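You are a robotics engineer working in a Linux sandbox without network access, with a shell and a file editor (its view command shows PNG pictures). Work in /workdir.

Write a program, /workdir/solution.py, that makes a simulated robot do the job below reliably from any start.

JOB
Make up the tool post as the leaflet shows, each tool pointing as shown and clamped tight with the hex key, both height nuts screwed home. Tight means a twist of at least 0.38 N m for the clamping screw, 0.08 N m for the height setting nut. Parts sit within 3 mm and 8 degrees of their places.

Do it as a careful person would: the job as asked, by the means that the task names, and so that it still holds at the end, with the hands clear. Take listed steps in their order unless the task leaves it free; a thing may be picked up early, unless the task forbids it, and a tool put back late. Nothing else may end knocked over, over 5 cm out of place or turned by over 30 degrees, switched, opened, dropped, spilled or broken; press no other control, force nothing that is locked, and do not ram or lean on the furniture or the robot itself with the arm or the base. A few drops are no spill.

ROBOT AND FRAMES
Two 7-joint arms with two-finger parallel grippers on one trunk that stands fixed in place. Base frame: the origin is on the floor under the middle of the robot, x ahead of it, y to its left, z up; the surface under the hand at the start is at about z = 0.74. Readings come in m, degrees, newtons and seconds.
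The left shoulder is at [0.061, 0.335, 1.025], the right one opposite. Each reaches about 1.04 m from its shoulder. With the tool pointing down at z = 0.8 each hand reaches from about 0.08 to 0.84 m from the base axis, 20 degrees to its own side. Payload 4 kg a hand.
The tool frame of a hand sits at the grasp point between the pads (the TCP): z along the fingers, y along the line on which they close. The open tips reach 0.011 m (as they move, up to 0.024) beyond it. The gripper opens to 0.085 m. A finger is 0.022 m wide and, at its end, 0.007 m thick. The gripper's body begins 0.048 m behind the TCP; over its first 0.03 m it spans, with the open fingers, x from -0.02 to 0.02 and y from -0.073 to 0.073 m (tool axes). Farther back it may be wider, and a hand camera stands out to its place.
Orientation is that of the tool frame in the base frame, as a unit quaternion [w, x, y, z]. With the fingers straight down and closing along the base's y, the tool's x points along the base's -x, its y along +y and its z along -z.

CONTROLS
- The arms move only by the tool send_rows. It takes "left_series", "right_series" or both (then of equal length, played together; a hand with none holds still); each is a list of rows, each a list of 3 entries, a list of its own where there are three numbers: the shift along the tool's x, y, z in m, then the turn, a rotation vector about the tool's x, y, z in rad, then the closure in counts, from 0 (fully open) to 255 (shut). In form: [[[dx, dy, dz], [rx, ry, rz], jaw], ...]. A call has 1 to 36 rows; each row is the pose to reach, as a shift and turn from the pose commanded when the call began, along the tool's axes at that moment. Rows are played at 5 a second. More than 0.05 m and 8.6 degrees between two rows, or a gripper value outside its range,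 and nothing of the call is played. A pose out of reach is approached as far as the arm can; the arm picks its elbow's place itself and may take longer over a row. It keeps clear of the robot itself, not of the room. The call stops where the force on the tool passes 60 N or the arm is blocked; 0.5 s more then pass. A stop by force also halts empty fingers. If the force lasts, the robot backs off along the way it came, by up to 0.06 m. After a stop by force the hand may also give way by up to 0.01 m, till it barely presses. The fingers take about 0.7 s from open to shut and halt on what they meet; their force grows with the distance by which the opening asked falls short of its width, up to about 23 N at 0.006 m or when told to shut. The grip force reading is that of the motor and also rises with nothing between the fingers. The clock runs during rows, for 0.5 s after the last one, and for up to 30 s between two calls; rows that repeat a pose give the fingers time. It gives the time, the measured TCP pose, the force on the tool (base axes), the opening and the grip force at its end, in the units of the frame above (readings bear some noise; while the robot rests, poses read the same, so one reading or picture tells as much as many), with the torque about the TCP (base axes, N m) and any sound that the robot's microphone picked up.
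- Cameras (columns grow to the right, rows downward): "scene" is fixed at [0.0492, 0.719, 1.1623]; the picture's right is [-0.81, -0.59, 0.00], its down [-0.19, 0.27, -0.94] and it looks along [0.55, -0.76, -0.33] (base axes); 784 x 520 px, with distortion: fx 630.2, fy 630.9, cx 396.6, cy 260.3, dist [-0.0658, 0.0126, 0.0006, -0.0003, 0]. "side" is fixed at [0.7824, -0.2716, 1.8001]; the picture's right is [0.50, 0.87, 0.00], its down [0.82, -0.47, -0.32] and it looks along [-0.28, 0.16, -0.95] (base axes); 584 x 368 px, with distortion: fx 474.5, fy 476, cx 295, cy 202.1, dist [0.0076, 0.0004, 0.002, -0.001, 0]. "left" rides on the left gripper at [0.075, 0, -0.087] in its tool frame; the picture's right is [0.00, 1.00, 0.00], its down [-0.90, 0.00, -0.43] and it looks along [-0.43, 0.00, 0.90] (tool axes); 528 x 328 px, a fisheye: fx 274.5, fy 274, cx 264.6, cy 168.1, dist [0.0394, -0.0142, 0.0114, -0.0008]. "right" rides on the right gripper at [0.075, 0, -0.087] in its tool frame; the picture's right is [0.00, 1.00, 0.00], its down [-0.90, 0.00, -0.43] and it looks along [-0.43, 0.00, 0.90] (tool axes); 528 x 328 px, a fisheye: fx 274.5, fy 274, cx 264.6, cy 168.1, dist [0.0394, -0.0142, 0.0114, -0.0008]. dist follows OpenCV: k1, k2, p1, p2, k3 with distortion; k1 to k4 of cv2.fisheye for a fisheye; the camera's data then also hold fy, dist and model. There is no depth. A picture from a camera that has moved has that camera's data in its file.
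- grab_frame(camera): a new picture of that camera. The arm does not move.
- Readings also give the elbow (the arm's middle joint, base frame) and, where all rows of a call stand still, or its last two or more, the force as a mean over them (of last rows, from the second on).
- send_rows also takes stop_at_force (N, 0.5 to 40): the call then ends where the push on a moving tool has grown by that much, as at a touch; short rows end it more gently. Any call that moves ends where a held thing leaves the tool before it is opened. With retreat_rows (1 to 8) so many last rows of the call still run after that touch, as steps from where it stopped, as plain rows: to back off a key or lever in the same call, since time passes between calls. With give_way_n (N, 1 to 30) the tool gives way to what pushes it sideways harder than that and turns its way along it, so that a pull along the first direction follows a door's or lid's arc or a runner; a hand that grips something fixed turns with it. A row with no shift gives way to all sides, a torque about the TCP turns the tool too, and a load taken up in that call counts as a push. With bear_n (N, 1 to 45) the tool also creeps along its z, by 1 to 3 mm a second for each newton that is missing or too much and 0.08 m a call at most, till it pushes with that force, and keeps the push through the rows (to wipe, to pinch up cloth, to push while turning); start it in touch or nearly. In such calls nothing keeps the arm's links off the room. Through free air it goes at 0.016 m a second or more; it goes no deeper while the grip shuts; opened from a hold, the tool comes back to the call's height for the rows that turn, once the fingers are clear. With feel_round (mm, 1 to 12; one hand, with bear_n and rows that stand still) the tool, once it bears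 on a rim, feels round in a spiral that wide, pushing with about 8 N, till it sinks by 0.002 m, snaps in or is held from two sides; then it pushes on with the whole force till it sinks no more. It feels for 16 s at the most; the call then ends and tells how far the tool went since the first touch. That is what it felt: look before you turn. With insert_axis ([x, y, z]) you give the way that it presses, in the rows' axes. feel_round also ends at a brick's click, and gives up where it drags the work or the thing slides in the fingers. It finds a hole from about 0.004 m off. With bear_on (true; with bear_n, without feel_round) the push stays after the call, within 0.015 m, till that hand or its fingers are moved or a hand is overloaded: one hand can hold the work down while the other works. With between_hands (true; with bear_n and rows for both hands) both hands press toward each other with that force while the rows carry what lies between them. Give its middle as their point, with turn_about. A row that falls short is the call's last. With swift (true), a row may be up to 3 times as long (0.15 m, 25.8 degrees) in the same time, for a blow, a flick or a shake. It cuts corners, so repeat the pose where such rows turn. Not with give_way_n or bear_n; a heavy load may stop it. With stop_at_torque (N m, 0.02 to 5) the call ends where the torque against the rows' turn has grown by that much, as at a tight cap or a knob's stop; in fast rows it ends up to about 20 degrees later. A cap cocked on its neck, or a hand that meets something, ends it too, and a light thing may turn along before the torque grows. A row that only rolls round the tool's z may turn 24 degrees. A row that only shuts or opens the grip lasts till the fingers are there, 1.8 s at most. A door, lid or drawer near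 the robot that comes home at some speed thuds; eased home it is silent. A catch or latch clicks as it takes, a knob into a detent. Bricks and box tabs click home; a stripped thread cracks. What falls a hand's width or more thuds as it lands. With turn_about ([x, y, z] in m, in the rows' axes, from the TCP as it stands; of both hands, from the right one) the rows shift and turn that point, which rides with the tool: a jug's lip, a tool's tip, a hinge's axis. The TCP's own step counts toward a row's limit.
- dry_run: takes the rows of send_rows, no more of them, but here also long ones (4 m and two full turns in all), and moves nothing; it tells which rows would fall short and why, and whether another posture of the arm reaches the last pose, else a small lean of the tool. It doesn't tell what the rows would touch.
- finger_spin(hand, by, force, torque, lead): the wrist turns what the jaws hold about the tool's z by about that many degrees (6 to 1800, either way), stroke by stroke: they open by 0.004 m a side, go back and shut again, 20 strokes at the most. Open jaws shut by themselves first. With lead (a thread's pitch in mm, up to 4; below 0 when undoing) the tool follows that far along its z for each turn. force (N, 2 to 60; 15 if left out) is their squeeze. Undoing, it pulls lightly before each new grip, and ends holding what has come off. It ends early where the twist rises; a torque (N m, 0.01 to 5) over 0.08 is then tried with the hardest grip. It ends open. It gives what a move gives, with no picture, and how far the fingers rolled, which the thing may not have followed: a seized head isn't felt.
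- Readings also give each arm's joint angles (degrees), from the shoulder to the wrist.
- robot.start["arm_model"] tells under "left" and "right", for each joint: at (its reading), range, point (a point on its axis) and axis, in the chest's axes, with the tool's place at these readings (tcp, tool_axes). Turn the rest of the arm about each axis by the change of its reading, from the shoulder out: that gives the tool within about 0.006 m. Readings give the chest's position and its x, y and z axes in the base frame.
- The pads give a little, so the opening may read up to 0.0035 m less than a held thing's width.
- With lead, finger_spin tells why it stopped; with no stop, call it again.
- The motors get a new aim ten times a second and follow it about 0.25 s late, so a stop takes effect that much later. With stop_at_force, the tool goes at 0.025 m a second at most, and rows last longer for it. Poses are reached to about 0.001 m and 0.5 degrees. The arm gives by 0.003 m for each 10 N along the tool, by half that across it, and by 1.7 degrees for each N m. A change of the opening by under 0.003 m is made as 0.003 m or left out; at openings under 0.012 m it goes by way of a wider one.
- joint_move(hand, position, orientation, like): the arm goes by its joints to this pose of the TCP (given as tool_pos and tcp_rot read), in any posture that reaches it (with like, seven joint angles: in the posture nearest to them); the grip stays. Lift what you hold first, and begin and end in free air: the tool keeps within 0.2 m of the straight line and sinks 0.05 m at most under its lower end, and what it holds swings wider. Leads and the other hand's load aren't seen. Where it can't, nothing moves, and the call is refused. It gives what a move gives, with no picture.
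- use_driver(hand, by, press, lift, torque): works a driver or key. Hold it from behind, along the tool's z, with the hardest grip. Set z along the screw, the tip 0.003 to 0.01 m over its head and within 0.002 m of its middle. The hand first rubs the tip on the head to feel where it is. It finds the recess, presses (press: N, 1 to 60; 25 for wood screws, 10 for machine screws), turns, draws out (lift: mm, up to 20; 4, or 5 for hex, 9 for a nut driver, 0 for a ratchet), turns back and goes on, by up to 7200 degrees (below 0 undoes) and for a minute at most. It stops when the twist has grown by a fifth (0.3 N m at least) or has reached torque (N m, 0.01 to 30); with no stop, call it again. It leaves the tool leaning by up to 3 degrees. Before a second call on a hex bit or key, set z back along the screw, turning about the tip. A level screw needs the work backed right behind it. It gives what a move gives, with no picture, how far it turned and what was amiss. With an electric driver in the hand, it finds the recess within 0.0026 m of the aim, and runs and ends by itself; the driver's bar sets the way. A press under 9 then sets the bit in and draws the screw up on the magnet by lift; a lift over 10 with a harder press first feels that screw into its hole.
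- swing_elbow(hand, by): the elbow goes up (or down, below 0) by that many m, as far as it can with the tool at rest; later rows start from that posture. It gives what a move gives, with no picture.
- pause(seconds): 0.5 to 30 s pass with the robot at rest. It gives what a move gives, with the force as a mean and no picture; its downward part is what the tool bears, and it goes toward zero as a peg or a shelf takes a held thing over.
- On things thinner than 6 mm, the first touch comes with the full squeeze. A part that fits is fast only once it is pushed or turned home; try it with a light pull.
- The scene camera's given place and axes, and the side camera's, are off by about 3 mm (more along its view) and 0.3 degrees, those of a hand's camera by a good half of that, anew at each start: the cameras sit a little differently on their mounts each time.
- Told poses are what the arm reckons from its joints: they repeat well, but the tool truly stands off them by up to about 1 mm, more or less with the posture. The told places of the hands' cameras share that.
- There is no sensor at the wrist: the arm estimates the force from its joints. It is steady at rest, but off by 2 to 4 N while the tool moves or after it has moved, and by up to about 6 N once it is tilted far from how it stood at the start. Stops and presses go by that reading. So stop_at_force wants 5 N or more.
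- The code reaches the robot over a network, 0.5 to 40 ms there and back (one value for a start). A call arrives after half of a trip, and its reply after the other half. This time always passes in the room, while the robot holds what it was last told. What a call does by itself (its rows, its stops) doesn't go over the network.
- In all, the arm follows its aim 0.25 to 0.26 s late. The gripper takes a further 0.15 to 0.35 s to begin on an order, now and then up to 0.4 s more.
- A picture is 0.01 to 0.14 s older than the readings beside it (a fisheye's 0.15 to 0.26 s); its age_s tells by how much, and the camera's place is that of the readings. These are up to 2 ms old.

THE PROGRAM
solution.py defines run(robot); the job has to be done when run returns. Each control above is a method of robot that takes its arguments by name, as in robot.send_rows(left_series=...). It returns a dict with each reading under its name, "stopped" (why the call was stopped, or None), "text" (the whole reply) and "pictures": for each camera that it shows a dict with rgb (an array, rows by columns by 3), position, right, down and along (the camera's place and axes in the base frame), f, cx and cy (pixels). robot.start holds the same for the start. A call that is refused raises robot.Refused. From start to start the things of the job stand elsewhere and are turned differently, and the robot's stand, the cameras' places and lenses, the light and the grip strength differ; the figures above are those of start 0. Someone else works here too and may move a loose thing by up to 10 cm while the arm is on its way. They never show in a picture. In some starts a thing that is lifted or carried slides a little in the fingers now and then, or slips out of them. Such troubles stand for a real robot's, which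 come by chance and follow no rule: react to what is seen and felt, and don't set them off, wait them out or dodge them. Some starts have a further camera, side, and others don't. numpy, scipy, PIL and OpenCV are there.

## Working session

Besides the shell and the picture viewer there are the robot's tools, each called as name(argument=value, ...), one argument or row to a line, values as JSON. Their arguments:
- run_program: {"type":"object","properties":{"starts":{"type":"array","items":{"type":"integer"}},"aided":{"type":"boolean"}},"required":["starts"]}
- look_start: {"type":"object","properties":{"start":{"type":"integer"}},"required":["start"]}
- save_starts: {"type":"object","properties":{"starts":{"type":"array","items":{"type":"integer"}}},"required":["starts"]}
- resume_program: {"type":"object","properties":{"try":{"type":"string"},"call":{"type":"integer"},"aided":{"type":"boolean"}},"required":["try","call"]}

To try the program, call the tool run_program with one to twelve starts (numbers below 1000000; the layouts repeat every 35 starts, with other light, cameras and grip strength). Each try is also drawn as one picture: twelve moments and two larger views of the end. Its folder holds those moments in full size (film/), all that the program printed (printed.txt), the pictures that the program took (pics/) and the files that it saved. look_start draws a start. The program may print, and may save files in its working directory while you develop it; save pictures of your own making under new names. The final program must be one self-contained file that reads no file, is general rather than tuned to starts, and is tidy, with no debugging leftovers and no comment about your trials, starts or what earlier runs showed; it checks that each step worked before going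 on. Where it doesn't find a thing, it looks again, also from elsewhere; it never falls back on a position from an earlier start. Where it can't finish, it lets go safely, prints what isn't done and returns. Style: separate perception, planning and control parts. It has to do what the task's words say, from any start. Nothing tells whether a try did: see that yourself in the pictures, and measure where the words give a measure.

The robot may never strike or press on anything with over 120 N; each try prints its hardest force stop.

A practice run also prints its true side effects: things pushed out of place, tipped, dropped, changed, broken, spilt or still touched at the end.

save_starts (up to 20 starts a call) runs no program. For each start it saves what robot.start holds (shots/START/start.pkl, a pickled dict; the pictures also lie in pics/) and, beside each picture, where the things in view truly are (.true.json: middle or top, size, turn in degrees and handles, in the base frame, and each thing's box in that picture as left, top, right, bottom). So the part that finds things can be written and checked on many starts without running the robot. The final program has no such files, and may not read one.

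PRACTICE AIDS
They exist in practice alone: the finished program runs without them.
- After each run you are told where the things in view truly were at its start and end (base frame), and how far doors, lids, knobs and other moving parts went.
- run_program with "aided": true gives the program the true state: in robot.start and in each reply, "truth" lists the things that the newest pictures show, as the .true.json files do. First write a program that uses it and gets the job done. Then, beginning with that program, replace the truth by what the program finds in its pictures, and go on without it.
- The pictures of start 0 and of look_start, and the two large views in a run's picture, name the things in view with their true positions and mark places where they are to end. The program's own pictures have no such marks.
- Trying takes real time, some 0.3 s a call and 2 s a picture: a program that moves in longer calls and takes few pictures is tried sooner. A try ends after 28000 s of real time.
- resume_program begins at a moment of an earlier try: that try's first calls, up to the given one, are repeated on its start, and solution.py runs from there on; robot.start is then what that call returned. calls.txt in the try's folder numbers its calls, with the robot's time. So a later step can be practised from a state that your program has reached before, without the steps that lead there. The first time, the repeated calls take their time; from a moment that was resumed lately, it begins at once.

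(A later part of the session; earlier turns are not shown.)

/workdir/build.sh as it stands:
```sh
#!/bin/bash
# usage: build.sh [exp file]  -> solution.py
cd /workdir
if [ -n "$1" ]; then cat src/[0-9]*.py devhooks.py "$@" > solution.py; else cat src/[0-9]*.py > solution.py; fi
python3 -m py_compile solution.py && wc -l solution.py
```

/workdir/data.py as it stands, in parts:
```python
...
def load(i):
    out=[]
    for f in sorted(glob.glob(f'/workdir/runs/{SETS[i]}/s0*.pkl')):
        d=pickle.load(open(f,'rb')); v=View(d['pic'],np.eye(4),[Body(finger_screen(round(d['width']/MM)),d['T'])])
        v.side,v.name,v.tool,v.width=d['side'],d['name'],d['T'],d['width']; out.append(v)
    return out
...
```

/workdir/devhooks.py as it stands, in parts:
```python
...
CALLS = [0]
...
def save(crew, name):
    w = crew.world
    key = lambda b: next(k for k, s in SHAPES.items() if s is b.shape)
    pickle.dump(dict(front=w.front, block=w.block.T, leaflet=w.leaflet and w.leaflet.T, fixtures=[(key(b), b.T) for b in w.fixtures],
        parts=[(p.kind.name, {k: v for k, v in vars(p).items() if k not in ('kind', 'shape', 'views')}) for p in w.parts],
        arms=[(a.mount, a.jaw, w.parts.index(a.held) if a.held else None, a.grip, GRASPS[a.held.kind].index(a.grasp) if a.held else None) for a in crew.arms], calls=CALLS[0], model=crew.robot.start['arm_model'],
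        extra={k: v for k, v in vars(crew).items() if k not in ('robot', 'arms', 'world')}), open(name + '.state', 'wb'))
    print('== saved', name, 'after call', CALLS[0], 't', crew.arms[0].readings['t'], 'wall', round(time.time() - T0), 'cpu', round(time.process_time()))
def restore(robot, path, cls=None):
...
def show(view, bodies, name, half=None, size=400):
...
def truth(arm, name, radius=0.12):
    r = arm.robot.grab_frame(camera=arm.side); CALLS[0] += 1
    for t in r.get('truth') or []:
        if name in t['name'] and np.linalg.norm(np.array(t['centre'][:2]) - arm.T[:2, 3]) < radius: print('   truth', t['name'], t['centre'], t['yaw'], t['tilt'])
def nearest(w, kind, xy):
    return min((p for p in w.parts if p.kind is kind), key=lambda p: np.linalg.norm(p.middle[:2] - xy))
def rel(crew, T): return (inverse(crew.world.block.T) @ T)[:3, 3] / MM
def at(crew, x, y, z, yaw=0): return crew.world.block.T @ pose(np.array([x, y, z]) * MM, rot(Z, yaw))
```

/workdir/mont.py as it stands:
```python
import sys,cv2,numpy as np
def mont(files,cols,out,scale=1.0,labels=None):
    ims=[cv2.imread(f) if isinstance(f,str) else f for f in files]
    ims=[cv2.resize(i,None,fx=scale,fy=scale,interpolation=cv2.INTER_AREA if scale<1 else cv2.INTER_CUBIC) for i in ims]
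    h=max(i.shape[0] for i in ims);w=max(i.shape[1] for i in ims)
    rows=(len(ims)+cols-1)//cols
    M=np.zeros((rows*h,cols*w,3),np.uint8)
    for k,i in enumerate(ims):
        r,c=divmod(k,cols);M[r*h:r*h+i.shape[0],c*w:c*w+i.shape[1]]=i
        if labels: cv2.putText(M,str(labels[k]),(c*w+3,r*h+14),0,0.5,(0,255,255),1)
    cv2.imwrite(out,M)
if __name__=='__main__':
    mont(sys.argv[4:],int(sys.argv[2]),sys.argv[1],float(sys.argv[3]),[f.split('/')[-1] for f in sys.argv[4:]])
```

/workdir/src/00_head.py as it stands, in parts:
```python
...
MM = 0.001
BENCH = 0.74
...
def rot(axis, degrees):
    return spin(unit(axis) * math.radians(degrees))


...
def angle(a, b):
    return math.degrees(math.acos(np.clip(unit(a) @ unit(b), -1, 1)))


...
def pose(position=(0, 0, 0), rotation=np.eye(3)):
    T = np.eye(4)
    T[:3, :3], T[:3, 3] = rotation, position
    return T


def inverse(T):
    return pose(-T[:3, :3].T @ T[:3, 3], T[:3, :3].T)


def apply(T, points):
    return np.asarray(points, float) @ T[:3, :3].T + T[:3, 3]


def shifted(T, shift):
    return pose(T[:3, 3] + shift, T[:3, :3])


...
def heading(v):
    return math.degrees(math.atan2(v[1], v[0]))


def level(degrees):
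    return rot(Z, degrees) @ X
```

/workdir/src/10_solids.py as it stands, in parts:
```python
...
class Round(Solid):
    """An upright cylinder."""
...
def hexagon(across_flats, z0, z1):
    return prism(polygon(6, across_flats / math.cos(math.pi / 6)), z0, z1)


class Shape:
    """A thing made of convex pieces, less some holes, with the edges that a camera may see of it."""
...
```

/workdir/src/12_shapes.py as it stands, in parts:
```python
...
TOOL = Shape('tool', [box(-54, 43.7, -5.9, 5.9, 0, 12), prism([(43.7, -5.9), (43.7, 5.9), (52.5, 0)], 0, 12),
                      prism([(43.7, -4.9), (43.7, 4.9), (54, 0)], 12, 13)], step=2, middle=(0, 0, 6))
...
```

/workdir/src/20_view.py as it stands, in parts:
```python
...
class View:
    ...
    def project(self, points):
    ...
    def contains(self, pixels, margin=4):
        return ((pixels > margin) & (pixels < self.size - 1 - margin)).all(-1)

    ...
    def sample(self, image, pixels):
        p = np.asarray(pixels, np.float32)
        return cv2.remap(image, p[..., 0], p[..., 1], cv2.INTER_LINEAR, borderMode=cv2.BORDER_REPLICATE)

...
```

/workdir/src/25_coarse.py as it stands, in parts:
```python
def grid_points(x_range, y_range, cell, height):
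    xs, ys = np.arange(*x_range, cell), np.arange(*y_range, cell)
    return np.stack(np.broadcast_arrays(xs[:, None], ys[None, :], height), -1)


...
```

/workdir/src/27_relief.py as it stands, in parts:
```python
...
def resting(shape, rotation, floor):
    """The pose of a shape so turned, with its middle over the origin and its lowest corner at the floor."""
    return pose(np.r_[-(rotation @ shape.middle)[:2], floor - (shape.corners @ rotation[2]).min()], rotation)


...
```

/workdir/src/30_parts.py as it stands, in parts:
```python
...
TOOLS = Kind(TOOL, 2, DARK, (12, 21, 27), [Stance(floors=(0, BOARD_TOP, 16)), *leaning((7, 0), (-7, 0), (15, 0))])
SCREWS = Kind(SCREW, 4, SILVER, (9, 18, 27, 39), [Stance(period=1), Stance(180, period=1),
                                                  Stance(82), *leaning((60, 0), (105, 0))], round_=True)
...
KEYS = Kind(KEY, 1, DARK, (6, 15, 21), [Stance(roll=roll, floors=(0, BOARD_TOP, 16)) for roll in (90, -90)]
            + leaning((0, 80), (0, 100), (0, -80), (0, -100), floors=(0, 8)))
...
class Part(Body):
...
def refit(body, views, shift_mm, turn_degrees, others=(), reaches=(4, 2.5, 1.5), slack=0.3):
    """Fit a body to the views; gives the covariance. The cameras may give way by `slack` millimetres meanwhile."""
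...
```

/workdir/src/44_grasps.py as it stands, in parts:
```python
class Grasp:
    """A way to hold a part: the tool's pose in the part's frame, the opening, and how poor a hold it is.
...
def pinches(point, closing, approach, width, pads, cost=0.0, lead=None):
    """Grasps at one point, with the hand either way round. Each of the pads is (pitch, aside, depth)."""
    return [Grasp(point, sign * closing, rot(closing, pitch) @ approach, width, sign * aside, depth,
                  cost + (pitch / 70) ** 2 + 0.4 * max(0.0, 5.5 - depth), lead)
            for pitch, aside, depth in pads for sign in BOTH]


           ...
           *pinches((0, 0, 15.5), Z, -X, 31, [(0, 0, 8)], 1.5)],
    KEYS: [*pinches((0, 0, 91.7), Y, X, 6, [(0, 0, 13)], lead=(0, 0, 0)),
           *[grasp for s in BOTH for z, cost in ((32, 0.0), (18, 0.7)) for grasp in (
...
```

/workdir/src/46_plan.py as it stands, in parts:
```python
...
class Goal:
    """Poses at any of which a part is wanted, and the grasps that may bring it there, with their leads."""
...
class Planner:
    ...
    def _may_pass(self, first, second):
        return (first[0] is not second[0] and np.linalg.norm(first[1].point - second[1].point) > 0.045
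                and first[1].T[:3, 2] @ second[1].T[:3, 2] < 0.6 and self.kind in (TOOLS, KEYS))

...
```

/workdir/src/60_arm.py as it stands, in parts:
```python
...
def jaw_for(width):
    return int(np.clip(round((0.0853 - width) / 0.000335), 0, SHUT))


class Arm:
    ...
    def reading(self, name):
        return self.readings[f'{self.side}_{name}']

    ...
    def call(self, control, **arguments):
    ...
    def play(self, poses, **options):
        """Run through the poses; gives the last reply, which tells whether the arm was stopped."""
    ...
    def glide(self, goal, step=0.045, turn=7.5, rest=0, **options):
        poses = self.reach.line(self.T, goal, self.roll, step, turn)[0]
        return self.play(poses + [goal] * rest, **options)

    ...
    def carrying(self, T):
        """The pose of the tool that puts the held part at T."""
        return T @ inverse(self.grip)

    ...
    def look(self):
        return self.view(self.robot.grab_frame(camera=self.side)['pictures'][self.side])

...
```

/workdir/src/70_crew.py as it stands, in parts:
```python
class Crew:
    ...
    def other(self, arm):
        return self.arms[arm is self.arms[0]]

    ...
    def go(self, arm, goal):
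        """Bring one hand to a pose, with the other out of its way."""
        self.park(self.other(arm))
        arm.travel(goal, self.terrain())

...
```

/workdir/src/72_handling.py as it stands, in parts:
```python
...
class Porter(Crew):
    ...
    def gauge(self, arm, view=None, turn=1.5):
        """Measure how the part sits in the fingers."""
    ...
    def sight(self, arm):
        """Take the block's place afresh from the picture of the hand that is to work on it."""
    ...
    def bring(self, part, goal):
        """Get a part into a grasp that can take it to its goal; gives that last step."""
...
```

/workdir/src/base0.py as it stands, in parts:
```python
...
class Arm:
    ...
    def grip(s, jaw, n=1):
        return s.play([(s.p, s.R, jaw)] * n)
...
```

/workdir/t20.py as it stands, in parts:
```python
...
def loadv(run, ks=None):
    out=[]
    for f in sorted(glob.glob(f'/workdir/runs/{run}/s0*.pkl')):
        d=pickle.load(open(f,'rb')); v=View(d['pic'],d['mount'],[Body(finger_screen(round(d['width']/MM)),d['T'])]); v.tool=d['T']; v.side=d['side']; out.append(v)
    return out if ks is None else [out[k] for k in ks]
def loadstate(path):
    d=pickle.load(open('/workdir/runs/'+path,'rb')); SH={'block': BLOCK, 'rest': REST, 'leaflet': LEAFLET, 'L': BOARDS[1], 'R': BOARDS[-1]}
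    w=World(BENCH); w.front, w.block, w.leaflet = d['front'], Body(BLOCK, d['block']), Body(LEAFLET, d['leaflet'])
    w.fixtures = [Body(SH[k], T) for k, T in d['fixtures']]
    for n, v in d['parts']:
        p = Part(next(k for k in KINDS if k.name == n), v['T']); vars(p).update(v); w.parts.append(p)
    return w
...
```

```bash
cd /workdir; python3 - <<'E'
p='src/44_grasps.py'; s=open(p).read()
s=s.replace("KEYS: [*pinches((0, 0, 91.7), Y, X, 6, [(0, 0, 13)], lead=(0, 0, 0)),","KEYS: [Grasp((0, 0, 75), -Y, X, 6, 0, 10, 0.0, (0, 0, 0)),")
open(p,'w').write(s)
p='src/46_plan.py'; s=open(p).read()
s=s.replace("second[1].point) > 0.045","second[1].point) > 0.04")
open(p,'w').write(s)
E
cat > e7.py <<'E'

def run(robot):
    crew = restore(robot, 'runs/021_start0/spun.state', Porter); w = crew.world; L, R = crew.arms
    screw = R.held; R.held = None; R.jaw = jaw_for(0.02)
    nearest(w, TOOLS, (0.66, 0.05)).T = shifted(resting(TOOL, rot(Z, 183), BENCH + 0.014), [0.638, 0.063, 0])
    tips = lambda: rel(crew, R.T @ pose(0.0245 * Z))
    print('tips', tips())
    r = R.call('finger_spin', hand='right', by=1800, lead=0.3)
    print({k: v for k, v in r.items() if not k.startswith(('left', 'right', 'chest', 'text', 'truth', 'pictures'))}, tips(), R.force, R.reading('moment'))
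    r = robot.grab_frame(camera='right'); CALLS[0] += 1
    print([t for t in r['truth'] if 'screw' in t['name']][0])
    screw.T = at(crew, -26, -68.5, 51.5)
    R.glide(shifted(R.T, 0.04 * Z), step=0.01)
    key = nearest(w, KEYS, (0.5, 0))
    crew.key_home = key.T
    TIP = pose(rotation=rot(Y, 90)) @ pose([-0.0327, 0, -0.0917])
    _, arm, grasp, T = crew.bring(key, Goal(KEYS, [at(crew, -26, -68.5, 90, a) @ TIP for a in range(0, 360, 30)]))
    crew.other(arm).look()
    save(crew, 'keyheld')
    yaw = heading((inverse(w.block.T) @ T @ inverse(TIP))[:3, 0])
    crew.go(arm, arm.carrying(at(crew, -26, -68.5, 100, yaw) @ TIP))
    crew.gauge(arm, crew.sight(arm))
    print('tip in tool', apply(arm.grip, [0.0327, 0, 0.0917]) / MM, arm.grip[:3, 0], arm.roll)
    truth(arm, 'key'); truth(arm, 'screw')
    save(crew, 'keyup')
E
./build.sh e7.py
```

```text
1839 solution.py
```

resume_program(
  try="021_start0",
  call=378,
  aided=true,
)

```text
start 0: the program ran to its end; ended at 756 s after 42 calls; force stops 0; side effects: post key is still touched; picture: runs/024_start0/film.png
truly, at the start (base frame, m): locking plunger middle [0.632, -0.467, 0.748], turned -72.0 degrees; cam spindle middle [0.452, -0.312, 0.762], turned 132.0 degrees; spare tool holder middle [0.464, -0.202, 0.773], turned 150.0 degrees; spare turning tool middle [0.689, -0.305, 0.755], turned 101.0 degrees; locking plunger middle [0.728, 0.095, 0.748], turned -130.0 degrees; cam spindle middle [0.58, 0.175, 0.773], turned -90.0 degrees; spare tool holder middle [0.521, 0.354, 0.768], turned 85.0 degrees; spare turning tool middle [0.676, 0.309, 0.755], turned 155.0 degrees; clamping screw middle [0.582, -0.258, 0.765], turned -89.0 degrees; clamping screw middle [0.595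, -0.309, 0.754], turned 133.0 degrees; height setting nut middle [0.485, -0.386, 0.755], turned 1.0 degrees; clamping screw middle [0.58, 0.23, 0.765], turned -90.0 degrees; clamping screw middle [0.612, 0.281, 0.754], turned -158.0 degrees; height setting nut middle [0.645, 0.1, 0.755], turned 53.0 degrees; large hex key middle [0.482, -0.057, 0.759], turned -95.0 degrees; second holder board middle [0.605, 0.225, 0.759], turned -90.0 degrees
truly, at the end (base frame, m): cam spindle middle [0.655, -0.041, 0.81], turned 121.0 degrees; spare tool holder middle [0.655, -0.079, 0.798], turned -90.0 degrees; spare turning tool middle [0.647, -0.086, 0.786], turned -90.0 degrees; cam spindle middle [0.655, 0.001, 0.81], turned -118.0 degrees; spare tool holder middle [0.655, 0.04, 0.798], turned 90.0 degrees; spare turning tool middle [0.638, 0.063, 0.76], turned 93.0 degrees; clamping screw middle [0.629, -0.088, 0.806], turned -69.0 degrees; clamping screw middle [0.595, -0.309, 0.754], turned 133.0 degrees; height setting nut middle [0.485, -0.386, 0.755], turned 1.0 degrees; clamping screw middle [0.58, 0.23, 0.765], turned -90.0 degrees; clamping screw middle [0.612, 0.281, 0.754], turned -158.0 degrees; height setting nut middle [0.645, 0.1, 0.755], turned 53.0 degrees; large hex key middle [0.591, -0.11, 0.857], turned 30.0 degrees; tool post block middle [0.655, -0.02, 0.781], turned -90.0 degrees; hex key rest middle [0.482, -0.057, 0.748], turned -95.0 degrees; first holder board middle [0.607, -0.253, 0.759], turned -89.0 degrees
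tips [-26.95 -68.1   75.41]
  # 379 696.4 finger_spin ['fingers rolled: 751.0', 'strokes: 7', 'stopped: it turns too hard, or the strokes slip, at about 0.22 N m']
{'stopped': 'it turns too hard, or the strokes slip, at about 0.22 N m', 't': 696.4, 'fingers rolled': 751.0, 'strokes': 7} [-26.94 -68.01  75.21] [ 0.  -0.6  0.8] [-0.12, -0.25, 0.09]
{'name': 'clamping screw', 'centre': [0.629, -0.088, 0.806], 'size': [0.013, 0.013, 0.028], 'yaw': -69.0, 'tilt': 0, 'foot_top_z': [0.792, 0.82]}
   381 plan key 6.02 pick l g18 tilt0 | pass r g0 tilt50 @[ 0.35 -0.    0.99] | place r g0 tilt0
   390 plan key 6.02 pick l g18 tilt0 | pass r g0 tilt50 @[ 0.35 -0.    0.99] | place r g0 tilt0
   394 hover [ 0.13  0.02 -0.02] 0.82 0.75 
   396 took 7.3 6.9 
   398 gauge [-0.4   0.02  0.68] [1.26 0.11 0.54] 0.72 
   398 plan key 6.01 pass r g0 tilt50 @[ 0.35 -0.    0.99] | place r g0 tilt0
   402 gauge [ 0.62 -0.12 -0.51] [-0.02 -0.62  0.06] 0.7 
   405 meet [ 0.29 -0.14  0.63] 0.7 
   407 meet [ 0.22  0.25 -0.8 ] 0.74 
   409 took 6.0 6.0 [-2.7  0.9  0.9] [ 0.3 -0.1 -1.9] 
   412 gauge [-0.16  0.36  0.46] [ 0.07 -0.59 -0.38] 0.68 
   412 plan key 0.01 place r g0 tilt0
== saved keyheld after call 413 t 746.6 wall 101 cpu 5
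   418 block [-0.22  0.1  -0.  ] 0.66 
   418 gauge [0.27 0.17 0.81] [0.12 3.54 0.02] 0.6 
tip in tool [19.23 -0.08 46.83] [ 0.06 -0.01  1.  ] -11.0
   truth large hex key [0.591, -0.11, 0.857] 30.0 90
   truth clamping screw [0.629, -0.088, 0.806] -69.0 0
== saved keyup after call 420 t 756.2 wall 109 cpu 6
```

```bash
cd /workdir; cat > t22.py <<'E'
exec(open('/workdir/t20.py').read())
vs=loadv('024_start0'); print(len(vs))
ims=[]
for v in vs[-2:]:
    ims.append(v.rgb[:,:,::-1])
v=vs[-1]
c=cv2.resize(v.rgb[70:234,183:347,::-1],None,fx=4,fy=4,interpolation=cv2.INTER_CUBIC)
cv2.imwrite('v/a.png',np.hstack([np.vstack(ims),c]))
E
python3 t22.py
```

```text
10
```

View /workdir/v/a.png

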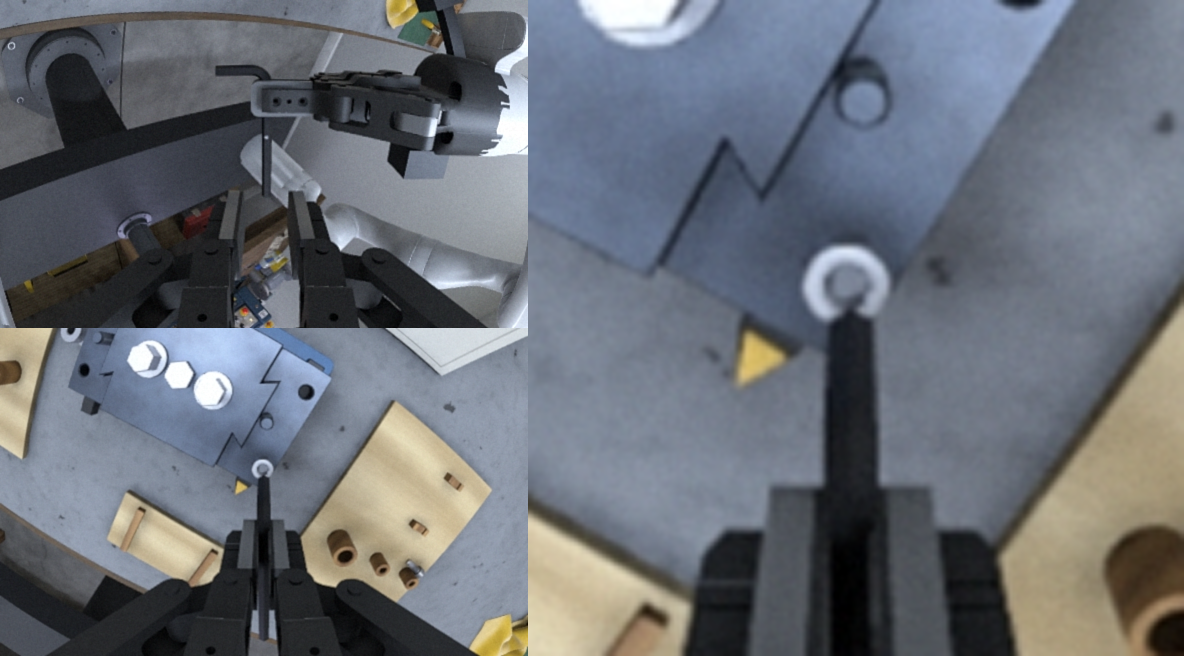

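```bash
cd /workdir; cat > e7.py <<'E'

def run(robot):
    crew = restore(robot, 'runs/024_start0/keyup.state', Porter); w = crew.world; L, R = crew.arms
    arm = R
    arm.grip = pickle.load(open('/workdir/runs/024_start0/keyheld.state', 'rb'))['arms'][1][3]; arm.held.T = arm.T @ arm.grip
    TIP = pose(rotation=rot(Y, 90)) @ pose([-0.0327, 0, -0.0917])
    def st(n, tr=False):
        K = inverse(w.block.T) @ arm.held.T @ inverse(TIP); tip = apply(arm.held.T, [0.0327, 0, 0.0917])
        tq = arm.reading('moment')[2] + np.cross(arm.T[:3, 3] - tip, arm.force)[2]
        s = ''
        if tr:
            r = robot.grab_frame(camera='right'); CALLS[0] += 1
            s = [(t['yaw'], t['tilt']) for t in r['truth'] if ('screw' in t['name'] or 'key' in t['name'] or 'block' in t['name']) and np.linalg.norm(np.array(t['centre'][:2]) - tip[:2]) < 0.08]
        print(n, 'tip', K[:3, 3] / MM, 'yaw %.1f' % heading(K[:3, 0]), 'F', arm.force, 'Mz', arm.reading('moment')[2], 'tq %.2f' % tq, 'w', arm.width, s)
        return K, tq
    K, _ = st('start', True); yaw = heading(K[:3, 0])
    P = lambda z, a: arm.carrying(at(crew, -26, -68.5, z, a) @ TIP)
    arm.glide(P(84, yaw), step=0.01, rest=2); st('above'); show(arm.look(), [arm.held], 'above', half=100)
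    r = arm.glide(P(77.5, yaw), step=0.001, rest=2); st('down')
    for k in range(8):
        yaw -= 8
        r = arm.glide(P(77.5, yaw), turn=3, rest=2); K, tq = st('turn')
        if abs(tq) > 0.25: break
    print(r['text'][-300:])
    show(arm.look(), [arm.held], 'in', half=100)
    arm.glide(P(75, yaw + 4), step=0.001, rest=2); st('deep', True)
    save(crew, 'keyin')
    for k in range(14):
        yaw -= 3
        r = arm.glide(P(75.5, yaw), turn=1.5, rest=2); K, tq = st('tight', True)
        if abs(tq) > 1.3: break
    arm.glide(P(75.5, yaw + 8), turn=1.5, rest=2); st('eased', True)
    arm.glide(P(95, yaw + 8), step=0.003, rest=2); st('out', True)
    crew.gauge(arm)
E
./build.sh e7.py
```

```text
1848 solution.py
```

resume_program(
  try="024_start0",
  call=420,
  aided=true,
)

```text
start 0: the program ran to its end; ended at 800 s after 48 calls; force stops 0; side effects: post key is still touched; picture: runs/025_start0/film.png
truly, at the start (base frame, m): locking plunger middle [0.632, -0.467, 0.748], turned -72.0 degrees; cam spindle middle [0.452, -0.312, 0.762], turned 132.0 degrees; spare tool holder middle [0.464, -0.202, 0.773], turned 150.0 degrees; spare turning tool middle [0.689, -0.305, 0.755], turned 101.0 degrees; locking plunger middle [0.728, 0.095, 0.748], turned -130.0 degrees; cam spindle middle [0.58, 0.175, 0.773], turned -90.0 degrees; spare tool holder middle [0.521, 0.354, 0.768], turned 85.0 degrees; spare turning tool middle [0.676, 0.309, 0.755], turned 155.0 degrees; clamping screw middle [0.582, -0.258, 0.765], turned -89.0 degrees; clamping screw middle [0.595, -0.309, 0.754], turned 133.0 degrees; height setting nut middle [0.485, -0.386, 0.755], turned 1.0 degrees; clamping screw middle [0.58, 0.23, 0.765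], turned -90.0 degrees; clamping screw middle [0.612, 0.281, 0.754], turned -158.0 degrees; height setting nut middle [0.645, 0.1, 0.755], turned 53.0 degrees; large hex key middle [0.482, -0.057, 0.759], turned -95.0 degrees; second holder board middle [0.605, 0.225, 0.759], turned -90.0 degrees
truly, at the end (base frame, m): cam spindle middle [0.655, -0.041, 0.81], turned 121.0 degrees; spare tool holder middle [0.655, -0.08, 0.798], turned -90.0 degrees; spare turning tool middle [0.647, -0.086, 0.786], turned -90.0 degrees; cam spindle middle [0.655, 0.001, 0.81], turned -118.0 degrees; spare tool holder middle [0.655, 0.04, 0.798], turned 90.0 degrees; spare turning tool middle [0.638, 0.063, 0.76], turned 93.0 degrees; clamping screw middle [0.629, -0.088, 0.806], turned -69.0 degrees; clamping screw middle [0.595, -0.309, 0.754], turned 133.0 degrees; height setting nut middle [0.485, -0.386, 0.755], turned 1.0 degrees; clamping screw middle [0.58, 0.23, 0.765], turned -90.0 degrees; clamping screw middle [0.612, 0.281, 0.754], turned -158.0 degrees; height setting nut middle [0.645, 0.1, 0.755], turned 53.0 degrees; large hex key middle [0.613, -0.05, 0.851], turned -68.0 degrees; tool post block middle [0.655, -0.02, 0.781], turned -90.0 degrees; hex key rest middle [0.482, -0.057, 0.748], turned -95.0 degrees; first holder board middle [0.607, -0.253, 0.759], turned -89.0 degrees
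t_joint angles: [34.7, 50.8, 22.4, 63.4, -17.6, 69.5, -47.4]
right_elbow: [0.333, -0.1481, 1.2889]
right joints allow a turn about the tool's z of: [150.0, -260.0]
chest position: [-0.0001, 0.0001, 1.025]
chest axes: [[1.0, 0.0, 0.0002], [0.0, 1.0, 0.0], [-0.0002, 0.0, 1.0]]
deep tip [-27.14 -67.61  75.03] yaw -30.1 F [-2.   1.5  9.6] Mz 0.04 tq 0.03 w 0.006 [(-69.0, 0), (-30.0, 90), (-90.0, 0)]
== saved keyin after call 435 t 773.7 wall 104 cpu 2
tight tip [-26.61 -68.11  75.06] yaw -37.2 F [-1.8  1.2  7.4] Mz -0.15 tq -0.15 w 0.006 [(-69.0, 0), (-37.0, 90), (-90.0, 0)]
tight tip [-26.02 -68.8   75.09] yaw -40.0 F [-1.8  2.5  7.9] Mz -0.1 tq -0.11 w 0.006 [(-69.0, 0), (-40.0, 91), (-90.0, 0)]
tight tip [-25.38 -69.15  75.25] yaw -43.2 F [-0.7  1.6  6.1] Mz -0.08 tq -0.09 w 0.006 [(-69.0, 1), (-43.0, 90), (-90.0, 0)]
tight tip [-25.53 -69.19  75.25] yaw -46.1 F [0.2 1.8 5.7] Mz -0.25 tq -0.27 w 0.006 [(-69.0, 0), (-46.0, 90), (-90.0, 0)]
tight tip [-25.86 -69.23  75.09] yaw -49.3 F [-0.1  1.2  6.1] Mz -0.14 tq -0.15 w 0.006 [(-69.0, 0), (-49.0, 90), (-90.0, 0)]
tight tip [-26.13 -68.7   74.97] yaw -51.9 F [0.8 0.  5.4] Mz -0.14 tq -0.15 w 0.006 [(-69.0, 0), (-52.0, 90), (-90.0, 0)]
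tight tip [-26.42 -68.15  75.05] yaw -55.3 F [-0.8  0.6  5.1] Mz -0.18 tq -0.17 w 0.006 [(-69.0, 0), (-55.0, 90), (-90.0, 0)]
tight tip [-26.34 -68.3   75.27] yaw -58.0 F [-0.8  1.   3.8] Mz -0.14 tq -0.14 w 0.006 [(-69.0, 0), (-58.0, 90), (-90.0, 0)]
tight tip [-25.85 -68.56  75.11] yaw -61.2 F [-1.2  1.1  3.7] Mz -0.01 tq -0.00 w 0.006 [(-69.0, 0), (-61.0, 90), (-90.0, 0)]
tight tip [-26.45 -69.16  75.03] yaw -64.0 F [ 0.2 -0.2  2.6] Mz -0.1 tq -0.10 w 0.006 [(-69.0, 0), (-64.0, 91), (-90.0, 0)]
tight tip [-25.88 -68.53  75.08] yaw -67.2 F [0.3 0.2 2.9] Mz 0.01 tq 0.00 w 0.006 [(-69.0, 0), (-67.0, 90), (-90.0, 0)]
tight tip [-25.42 -68.36  75.18] yaw -69.7 F [0.7 0.9 0.7] Mz -0.1 tq -0.12 w 0.006 [(-69.0, 0), (-69.0, 91), (-90.0, 0)]
tight tip [-26.8  -68.68  75.15] yaw -73.4 F [ 1.3  1.1 -0.6] Mz -0.05 tq -0.08 w 0.006 [(-69.0, 0), (-73.0, 91), (-90.0, 0)]
tight tip [-25.92 -69.11  75.18] yaw -76.1 F [ 1.3  0.7 -1.2] Mz -0.08 tq -0.10 w 0.006 [(-69.0, 0), (-76.0, 90), (-90.0, 0)]
eased tip [-25.95 -68.    76.17] yaw -68.5 F [1.3 0.9 0.7] Mz 0.0 tq -0.03 w 0.006 [(-69.0, 0), (-68.0, 90), (-90.0, 0)]
out tip [-26.12 -68.6   94.34] yaw -68.1 F [0.8 0.8 0.3] Mz -0.21 tq -0.23 w 0.006 [(-69.0, 0), (-68.0, 91), (-90.0, 0)]
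   468 gauge [ 2.15 -0.36  0.01] [-0.55 -0.3  -0.05] 0.46
```

```bash
cd /workdir; head -14 runs/025_start0/printed.txt | cut -c1-200; python3 mont.py v/a.png 3 1 runs/025_start0/o0*.png
```

```text
start tip [-27.04 -69.2  100.34] yaw 29.9 F [ 0.9 -0.1  1. ] Mz -0.11 tq -0.10 w 0.006 [(-69.0, 0), (30.0, 90), (-90.0, 0)]
above tip [-25.94 -68.51  83.74] yaw 29.9 F [ 1.7 -0.1  1.7] Mz 0.2 tq 0.22 w 0.006 
down tip [-26.24 -68.6   79.04] yaw 29.9 F [ 0.9 -0.7  3.2] Mz -0.04 tq -0.02 w 0.006 
turn tip [-25.78 -68.01  78.94] yaw 22.0 F [ 1.3 -0.5  5. ] Mz -0.12 tq -0.10 w 0.006 
turn tip [-25.19 -67.58  78.81] yaw 13.9 F [-0.3 -0.7  6.8] Mz -0.23 tq -0.22 w 0.006 
turn tip [-25.4  -68.2   78.43] yaw 5.5 F [ 0.1 -0.7  8.1] Mz -0.1 tq -0.09 w 0.006 
turn tip [-26.12 -68.15  77.94] yaw -2.1 F [ 0.6 -0.1  7.5] Mz -0.06 tq -0.06 w 0.006 
turn tip [-26.52 -67.97  77.84] yaw -10.0 F [-1.4 -0.6  7.6] Mz 0.01 tq 0.02 w 0.006 
turn tip [-25.84 -68.35  77.7 ] yaw -18.1 F [-0.4 -0.3  8.8] Mz -0.1 tq -0.09 w 0.006 
turn tip [-25.28 -68.37  77.59] yaw -26.0 F [-1.1  0.7  9.5] Mz -0.14 tq -0.14 w 0.006 
turn tip [-26.3  -69.34  77.35] yaw -34.1 F [-0.1  0.4  7.4] Mz -0.03 tq -0.03 w 0.006 
ht_grasp_force: 21.2
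right_joint angles: [34.7, 50.8, 22.4, 63.4, -17.6, 69.5, -47.4]
right_elbow: [0.333, -0.1481, 1.2889]
```

View /workdir/v/a.png

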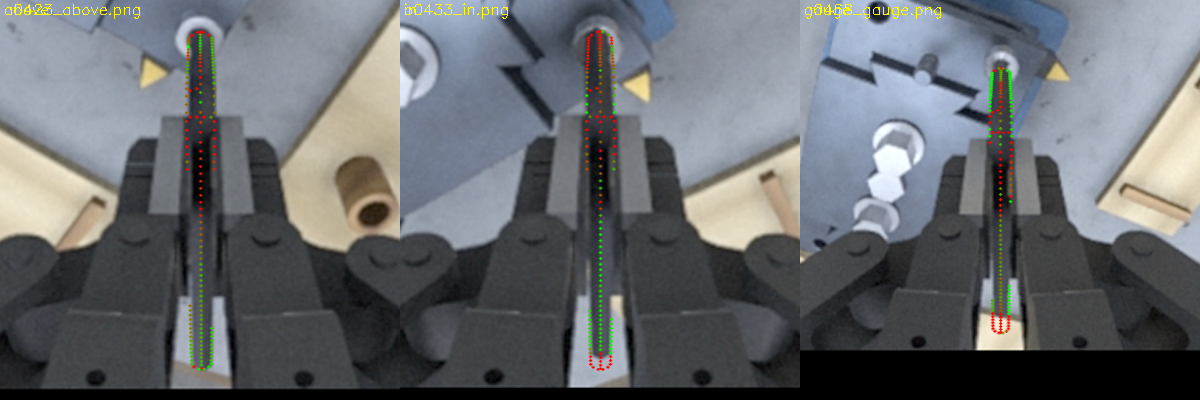

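```bash
cd /workdir; python3 - <<'E'
p='src/44_grasps.py'; s=open(p).read()
s=s.replace("KEYS: [Grasp((0, 0, 75), -Y, X, 6, 0, 10, 0.0, (0, 0, 0)),","KEYS: [Grasp((0, 0, 82.7), -Y, X, 6, 0, 17, 0.0, (0, 0, 0)),")
open(p,'w').write(s)
E
cat > e7.py <<'E'

def run(robot):
    crew = restore(robot, 'runs/021_start0/spun.state', Porter); w = crew.world; L, R = crew.arms; CALLS[0] = 381
    screw = R.held; R.held = None; R.jaw = jaw_for(0.02)
    nearest(w, TOOLS, (0.66, 0.05)).T = shifted(resting(TOOL, rot(Z, 183), BENCH + 0.014), [0.638, 0.063, 0])
    screw.T = at(crew, -26, -68.5, 52)
    key = nearest(w, KEYS, (0.5, 0))
    crew.key_home = key.T
    TIP = pose(rotation=rot(Y, 90)) @ pose([-0.0327, 0, -0.0917])
    _, arm, grasp, T = crew.bring(key, Goal(KEYS, [at(crew, -26, -68.5, 90, a) @ TIP for a in range(0, 360, 30)]))
    crew.other(arm).look()
    yaw = heading((inverse(w.block.T) @ T @ inverse(TIP))[:3, 0]) + 30
    crew.go(arm, arm.carrying(at(crew, -26, -68.5, 115, yaw) @ TIP))
    crew.sight(arm)
    print('tip in tool', apply(arm.grip, [0.0327, 0, 0.0917]) / MM, arm.grip[:3, 0], arm.roll)
    arm.glide(arm.carrying(at(crew, -26, -68.5, 85, yaw) @ TIP), step=0.01, rest=2)
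    show(arm.look(), [arm.held], 'above', half=100)
    save(crew, 'keyup')
    def st(n, tr=True):
        K = inverse(w.block.T) @ arm.held.T @ inverse(TIP); tip = apply(arm.held.T, [0.0327, 0, 0.0917])
        tq = arm.reading('moment')[2] + np.cross(arm.T[:3, 3] - tip, arm.force)[2]
        s = ''
        if tr:
            r = robot.grab_frame(camera='right'); CALLS[0] += 1
            s = [(t['yaw'], t['tilt']) for t in r['truth'] if ('screw' in t['name'] or 'key' in t['name'] or 'block' in t['name']) and np.linalg.norm(np.array(t['centre'][:2]) - tip[:2]) < 0.08]
        print(n, 'tip', K[:3, 3] / MM, 'yaw %.1f' % heading(K[:3, 0]), 'F', arm.force, 'Mz', arm.reading('moment')[2], 'tq %.2f' % tq, 'w', arm.width, arm.reading('grasp_force'), s)
    st('up')
    arm.call('use_driver', hand=arm.side, by=180, press=6, lift=5, torque=0.6)
    st('driven'); show(arm.look(), [arm.held], 'driven', half=100)
    save(crew, 'driven')
E
./build.sh e7.py
```

```text
1844 solution.py
```

resume_program(
  try="024_start0",
  call=381,
  aided=true,
)

```text
start 0: the program ran to its end; ended at 804 s after 43 calls; force stops 0; side effects: post key is still touched; picture: runs/026_start0/film.png
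truly, at the start (base frame, m): locking plunger middle [0.632, -0.467, 0.748], turned -72.0 degrees; cam spindle middle [0.452, -0.312, 0.762], turned 132.0 degrees; spare tool holder middle [0.464, -0.202, 0.773], turned 150.0 degrees; spare turning tool middle [0.689, -0.305, 0.755], turned 101.0 degrees; locking plunger middle [0.728, 0.095, 0.748], turned -130.0 degrees; cam spindle middle [0.58, 0.175, 0.773], turned -90.0 degrees; spare tool holder middle [0.521, 0.354, 0.768], turned 85.0 degrees; spare turning tool middle [0.676, 0.309, 0.755], turned 155.0 degrees; clamping screw middle [0.582, -0.258, 0.765], turned -89.0 degrees; clamping screw middle [0.595, -0.309, 0.754], turned 133.0 degrees; height setting nut middle [0.485, -0.386, 0.755], turned 1.0 degrees; clamping screw middle [0.58, 0.23, 0.765], turned -90.0 degrees; clamping screw middle [0.612, 0.281, 0.754], turned -158.0 degrees; height setting nut middle [0.645, 0.1, 0.755], turned 53.0 degrees; large hex key middle [0.482, -0.057, 0.759], turned -95.0 degrees; second holder board middle [0.605, 0.225, 0.759], turned -90.0 degrees
truly, at the end (base frame, m): cam spindle middle [0.655, -0.041, 0.81], turned 121.0 degrees; spare tool holder middle [0.654, -0.079, 0.798], turned -90.0 degrees; spare turning tool middle [0.647, -0.086, 0.786], turned -91.0 degrees; cam spindle middle [0.655, 0.001, 0.81], turned -118.0 degrees; spare tool holder middle [0.655, 0.04, 0.798], turned 90.0 degrees; spare turning tool middle [0.638, 0.063, 0.76], turned 93.0 degrees; clamping screw middle [0.628, -0.088, 0.806], turned -69.0 degrees; clamping screw middle [0.595, -0.309, 0.754], turned 133.0 degrees; height setting nut middle [0.485, -0.386, 0.755], turned 1.0 degrees; clamping screw middle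 [0.58, 0.23, 0.765], turned -90.0 degrees; clamping screw middle [0.612, 0.281, 0.754], turned -158.0 degrees; height setting nut middle [0.645, 0.1, 0.755], turned 53.0 degrees; large hex key middle [0.616, -0.056, 0.835], turned -59.0 degrees; tool post block middle [0.655, -0.02, 0.781], turned -90.0 degrees; hex key rest middle [0.482, -0.057, 0.748], turned -95.0 degrees; first holder board middle [0.607, -0.253, 0.759], turned -89.0 degrees
   381 plan key 6.02 pick l g18 tilt0 | pass r g0 tilt50 @[ 0.34 -0.    1.  ] | place r g0 tilt0
   390 plan key 6.02 pick l g18 tilt0 | pass r g0 tilt50 @[ 0.34 -0.    1.  ] | place r g0 tilt0
   394 hover [ 0.06  0.04 -0.04] 0.83 0.8 
   396 took 7.3 6.9 
   398 gauge [-0.73 -0.38  0.28] [1.26 0.   0.16] 0.73 
   398 plan key 6.01 pass r g0 tilt50 @[ 0.34 -0.    1.  ] | place r g0 tilt0
   402 gauge [ 0.68  0.24 -0.52] [-0.56 -1.03 -0.02] 0.69 
   405 meet [ 0.4   0.07 -0.89] 0.76 
   407 meet [-0.45  0.46  0.07] 0.76 
   409 took 6.0 6.0 [-2.8  0.3  1.2] [ 1.3 -0.2 -1.9] 
   412 gauge [-0.1   0.19  0.25] [ 0.57 -1.33 -0.1 ] 0.59 
   412 plan key 0.01 place r g0 tilt0
   418 block [-0.52  0.52  0.  ] 0.74 
tip in tool [ 8.28 -0.11 41.48] [-0.02 -0.01  1.  ] -38.5
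== saved keyup after call 420 t 759.3 wall 102 cpu 6
up tip [-26.52 -68.83  85.  ] yaw 60.1 F [ 0.3 -1.1  0.9] Mz -0.05 tq -0.04 w 0.006 22.5 [(-69.0, 0), (60.0, 90), (-90.0, 0)]
  # 422 804.2 use_driver ['turned: 81.0', 'stopped: the work gives way under the push']
driven tip [-18.16 -68.61  66.24] yaw -59.6 F [-1.1 -1.4  0.9] Mz 0.09 tq 0.09 w 0.006 21.9 [(-69.0, 0), (-59.0, 86), (-90.0, 0)]
== saved driven after call 424 t 804.2 wall 145 cpu 6
```

```bash
cd /workdir; cat > t22.py <<'E'
exec(open('/workdir/t20.py').read())
vs=loadv('026_start0'); print(len(vs))
c=[cv2.resize(v.rgb[60:328,164:364,::-1],None,fx=2,fy=2,interpolation=cv2.INTER_CUBIC) for v in vs[-4:]]
c[0]=cv2.resize(vs[-4].rgb[0:268,190:390,::-1],None,fx=2,fy=2,interpolation=cv2.INTER_CUBIC)
cv2.imwrite('v/a.png',(255*(np.hstack(c)/255.)**0.7).astype(np.uint8))
E
python3 t22.py
```

```text
12
```

View /workdir/v/a.png

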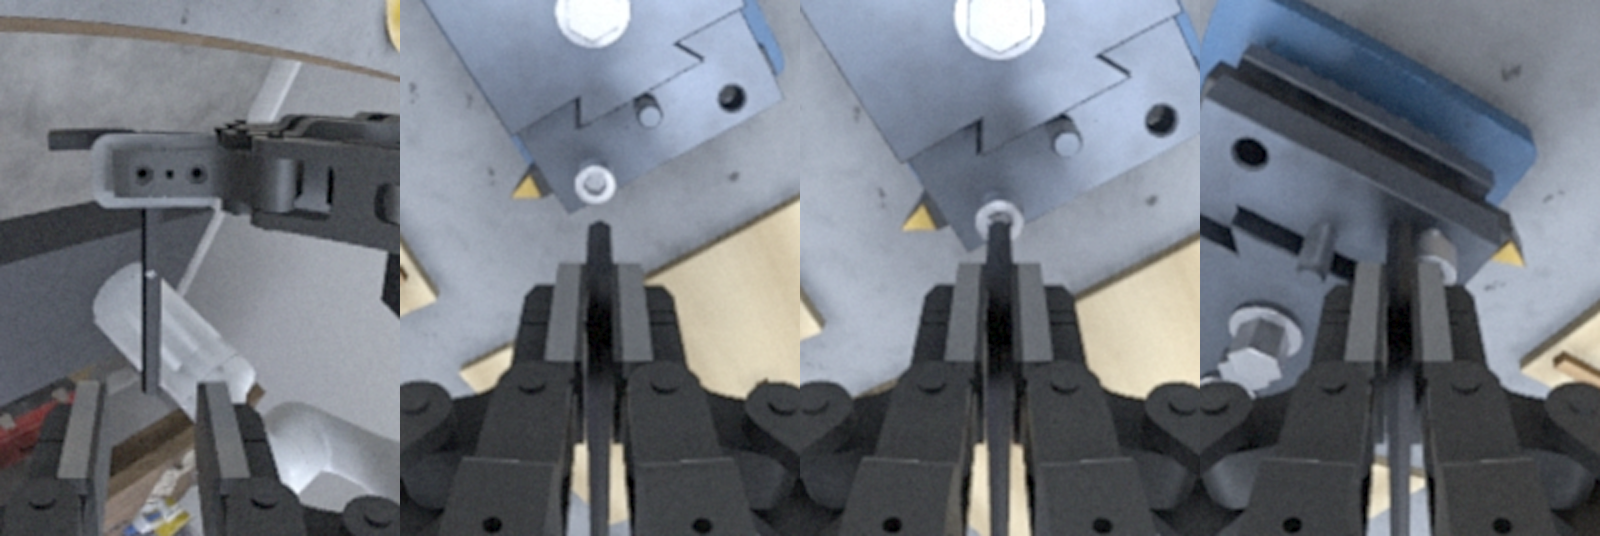

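```bash
cd /workdir; cat > t22.py <<'E'
exec(open('/workdir/t20.py').read())
w=loadstate('026_start0/keyup.state')
at=lambda x,y,z,yaw=0: w.block.T @ pose(np.array([x, y, z]) * MM, rot(Z, yaw))
HEAD=Shape('head',[Round(12.7,20,28)],[hexagon(6.3,24,28)],step=0.6)
ims=[]
for run,k in (('026_start0',-3),('026_start0',-2),('024_start0',-1),('024_start0',0),('026_start0',0),('026_start0',1)):
    v=loadv(run)[k]
    s=Part(SCREWS,at(-26,-68.5,52))
    if not v.contains(v.project(s.middle)): continue
    refit(s,[v],(1.5,1.5,0.1),0.1,[w.block],(5,3,1.5))
    top=apply(s.T,[0,0,0.028]); a=np.arange(0,360,5)
    rays=np.array([level(x) for x in a])
    out=[]
    for r in (3.0,3.4,3.8):
        b=v.sample(v.smooth,v.project(top+rays*r*MM)[None])[0].mean(1)
        h=(b*np.exp(6j*np.radians(a))).mean()
        out.append((round(np.degrees(np.angle(-h))/6%60,1),round(abs(h),1)))
    rs=np.arange(2.0,5.0,0.1)
    P=v.sample(v.smooth,v.project(top+rays[:,None]*rs[:,None]*MM)).mean(2)
    g=np.diff(P,axis=1).clip(0)**2; edge=(g*(rs[1:]-0.05)).sum(1)/g.sum(1); wt=np.sqrt(g.sum(1))
    A=np.c_[np.ones(72),*[f(np.radians(a*m)) for m in (1,2,6) for f in (np.cos,np.sin)]]
    c=np.linalg.lstsq(A*wt[:,None],edge*wt,rcond=None)[0]
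    print(run,k,round(np.linalg.norm(v.eye-top),3),round(s.match,2),out,'edge',c[0].round(2),round(np.degrees(np.arctan2(c[6],c[5]))/6%60,1),np.hypot(c[5],c[6]).round(2))
    pts=top+grid_points((-0.01,0.01),(-0.01,0.01),0.0001,0)
    ims.append(v.sample(v.rgb,v.project(pts))[::-1,::-1,::-1])
cv2.imwrite('v/a.png',np.hstack(ims))
E
python3 t22.py
```

```text
026_start0 -3 0.175 0.66 [(np.float64(31.5), np.float64(0.9)), (np.float64(31.3), np.float64(1.1)), (np.float64(30.0), np.float64(1.3))] edge 3.81 26.7 0.03
026_start0 -2 0.148 0.49 [(np.float64(0.9), np.float64(0.7)), (np.float64(25.4), np.float64(0.5)), (np.float64(27.8), np.float64(2.2))] edge 3.68 45.4 0.04
024_start0 -1 0.164 0.54 [(np.float64(53.7), np.float64(0.6)), (np.float64(45.6), np.float64(0.7)), (np.float64(40.8), np.float64(1.2))] edge nan nan nan
024_start0 0 0.221 0.24 [(np.float64(20.6), np.float64(1.7)), (np.float64(19.8), np.float64(1.9)), (np.float64(19.9), np.float64(1.2))] edge 3.07 16.7 0.01
026_start0 0 0.22 0.31 [(np.float64(21.2), np.float64(1.2)), (np.float64(21.2), np.float64(1.2)), (np.float64(22.0), np.float64(1.2))] edge 3.03 39.2 0.01/workdir/t22.py:20: RuntimeWarning: invalid value encountered in divide
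  g=np.diff(P,axis=1).clip(0)**2; edge=(g*(rs[1:]-0.05)).sum(1)/g.sum(1); wt=np.sqrt(g.sum(1))
```

View /workdir/v/a.png

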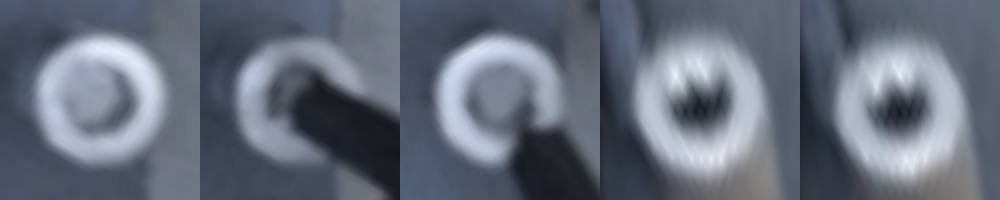

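```bash
cd /workdir; cat > e7.py <<'E'

def run(robot):
    crew = restore(robot, 'runs/026_start0/keyup.state', Porter); w = crew.world; L, R = crew.arms
    arm = R
    TIP = pose(rotation=rot(Y, 90)) @ pose([-0.0327, 0, -0.0917])
    def st(n, tr=False):
        K = inverse(w.block.T) @ arm.held.T @ inverse(TIP); tip = apply(arm.held.T, [0.0327, 0, 0.0917])
        tq = arm.reading('moment')[2] + np.cross(arm.T[:3, 3] - tip, arm.force)[2]
        s = ''
        if tr:
            r = robot.grab_frame(camera='right'); CALLS[0] += 1
            s = [(t['yaw'], t['tilt'], t['centre'][2]) for t in r['truth'] if ('screw' in t['name'] or 'key' in t['name']) and np.linalg.norm(np.array(t['centre'][:2]) - tip[:2]) < 0.08]
        print(n, 'tip', K[:3, 3] / MM, 'yaw %.1f' % heading(K[:3, 0]), 'F', arm.force, 'tq %.2f' % tq, 'w', arm.width, s, arm.readings['t'])
        return K
    P = lambda z, a, d=(0, 0): arm.carrying(at(crew, -26 + d[0], -68.5 + d[1], z, a) @ TIP)
    for yaw in (81, 75, 87, 69):
        arm.glide(P(82, yaw), step=0.005, rest=2); st('above')
        arm.play([arm.T] * 10, bear_n=4, feel_round=1.5); K = st('felt', True)
        arm.glide(shifted(arm.T, 0.008 * Z), step=0.002)
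        arm.glide(P(110, yaw), step=0.02, rest=2); crew.gauge(arm); print('tip in tool', apply(arm.grip, [0.0327, 0, 0.0917]) / MM, arm.grip[:3, 0])
E
./build.sh e7.py
```

```text
1834 solution.py
```

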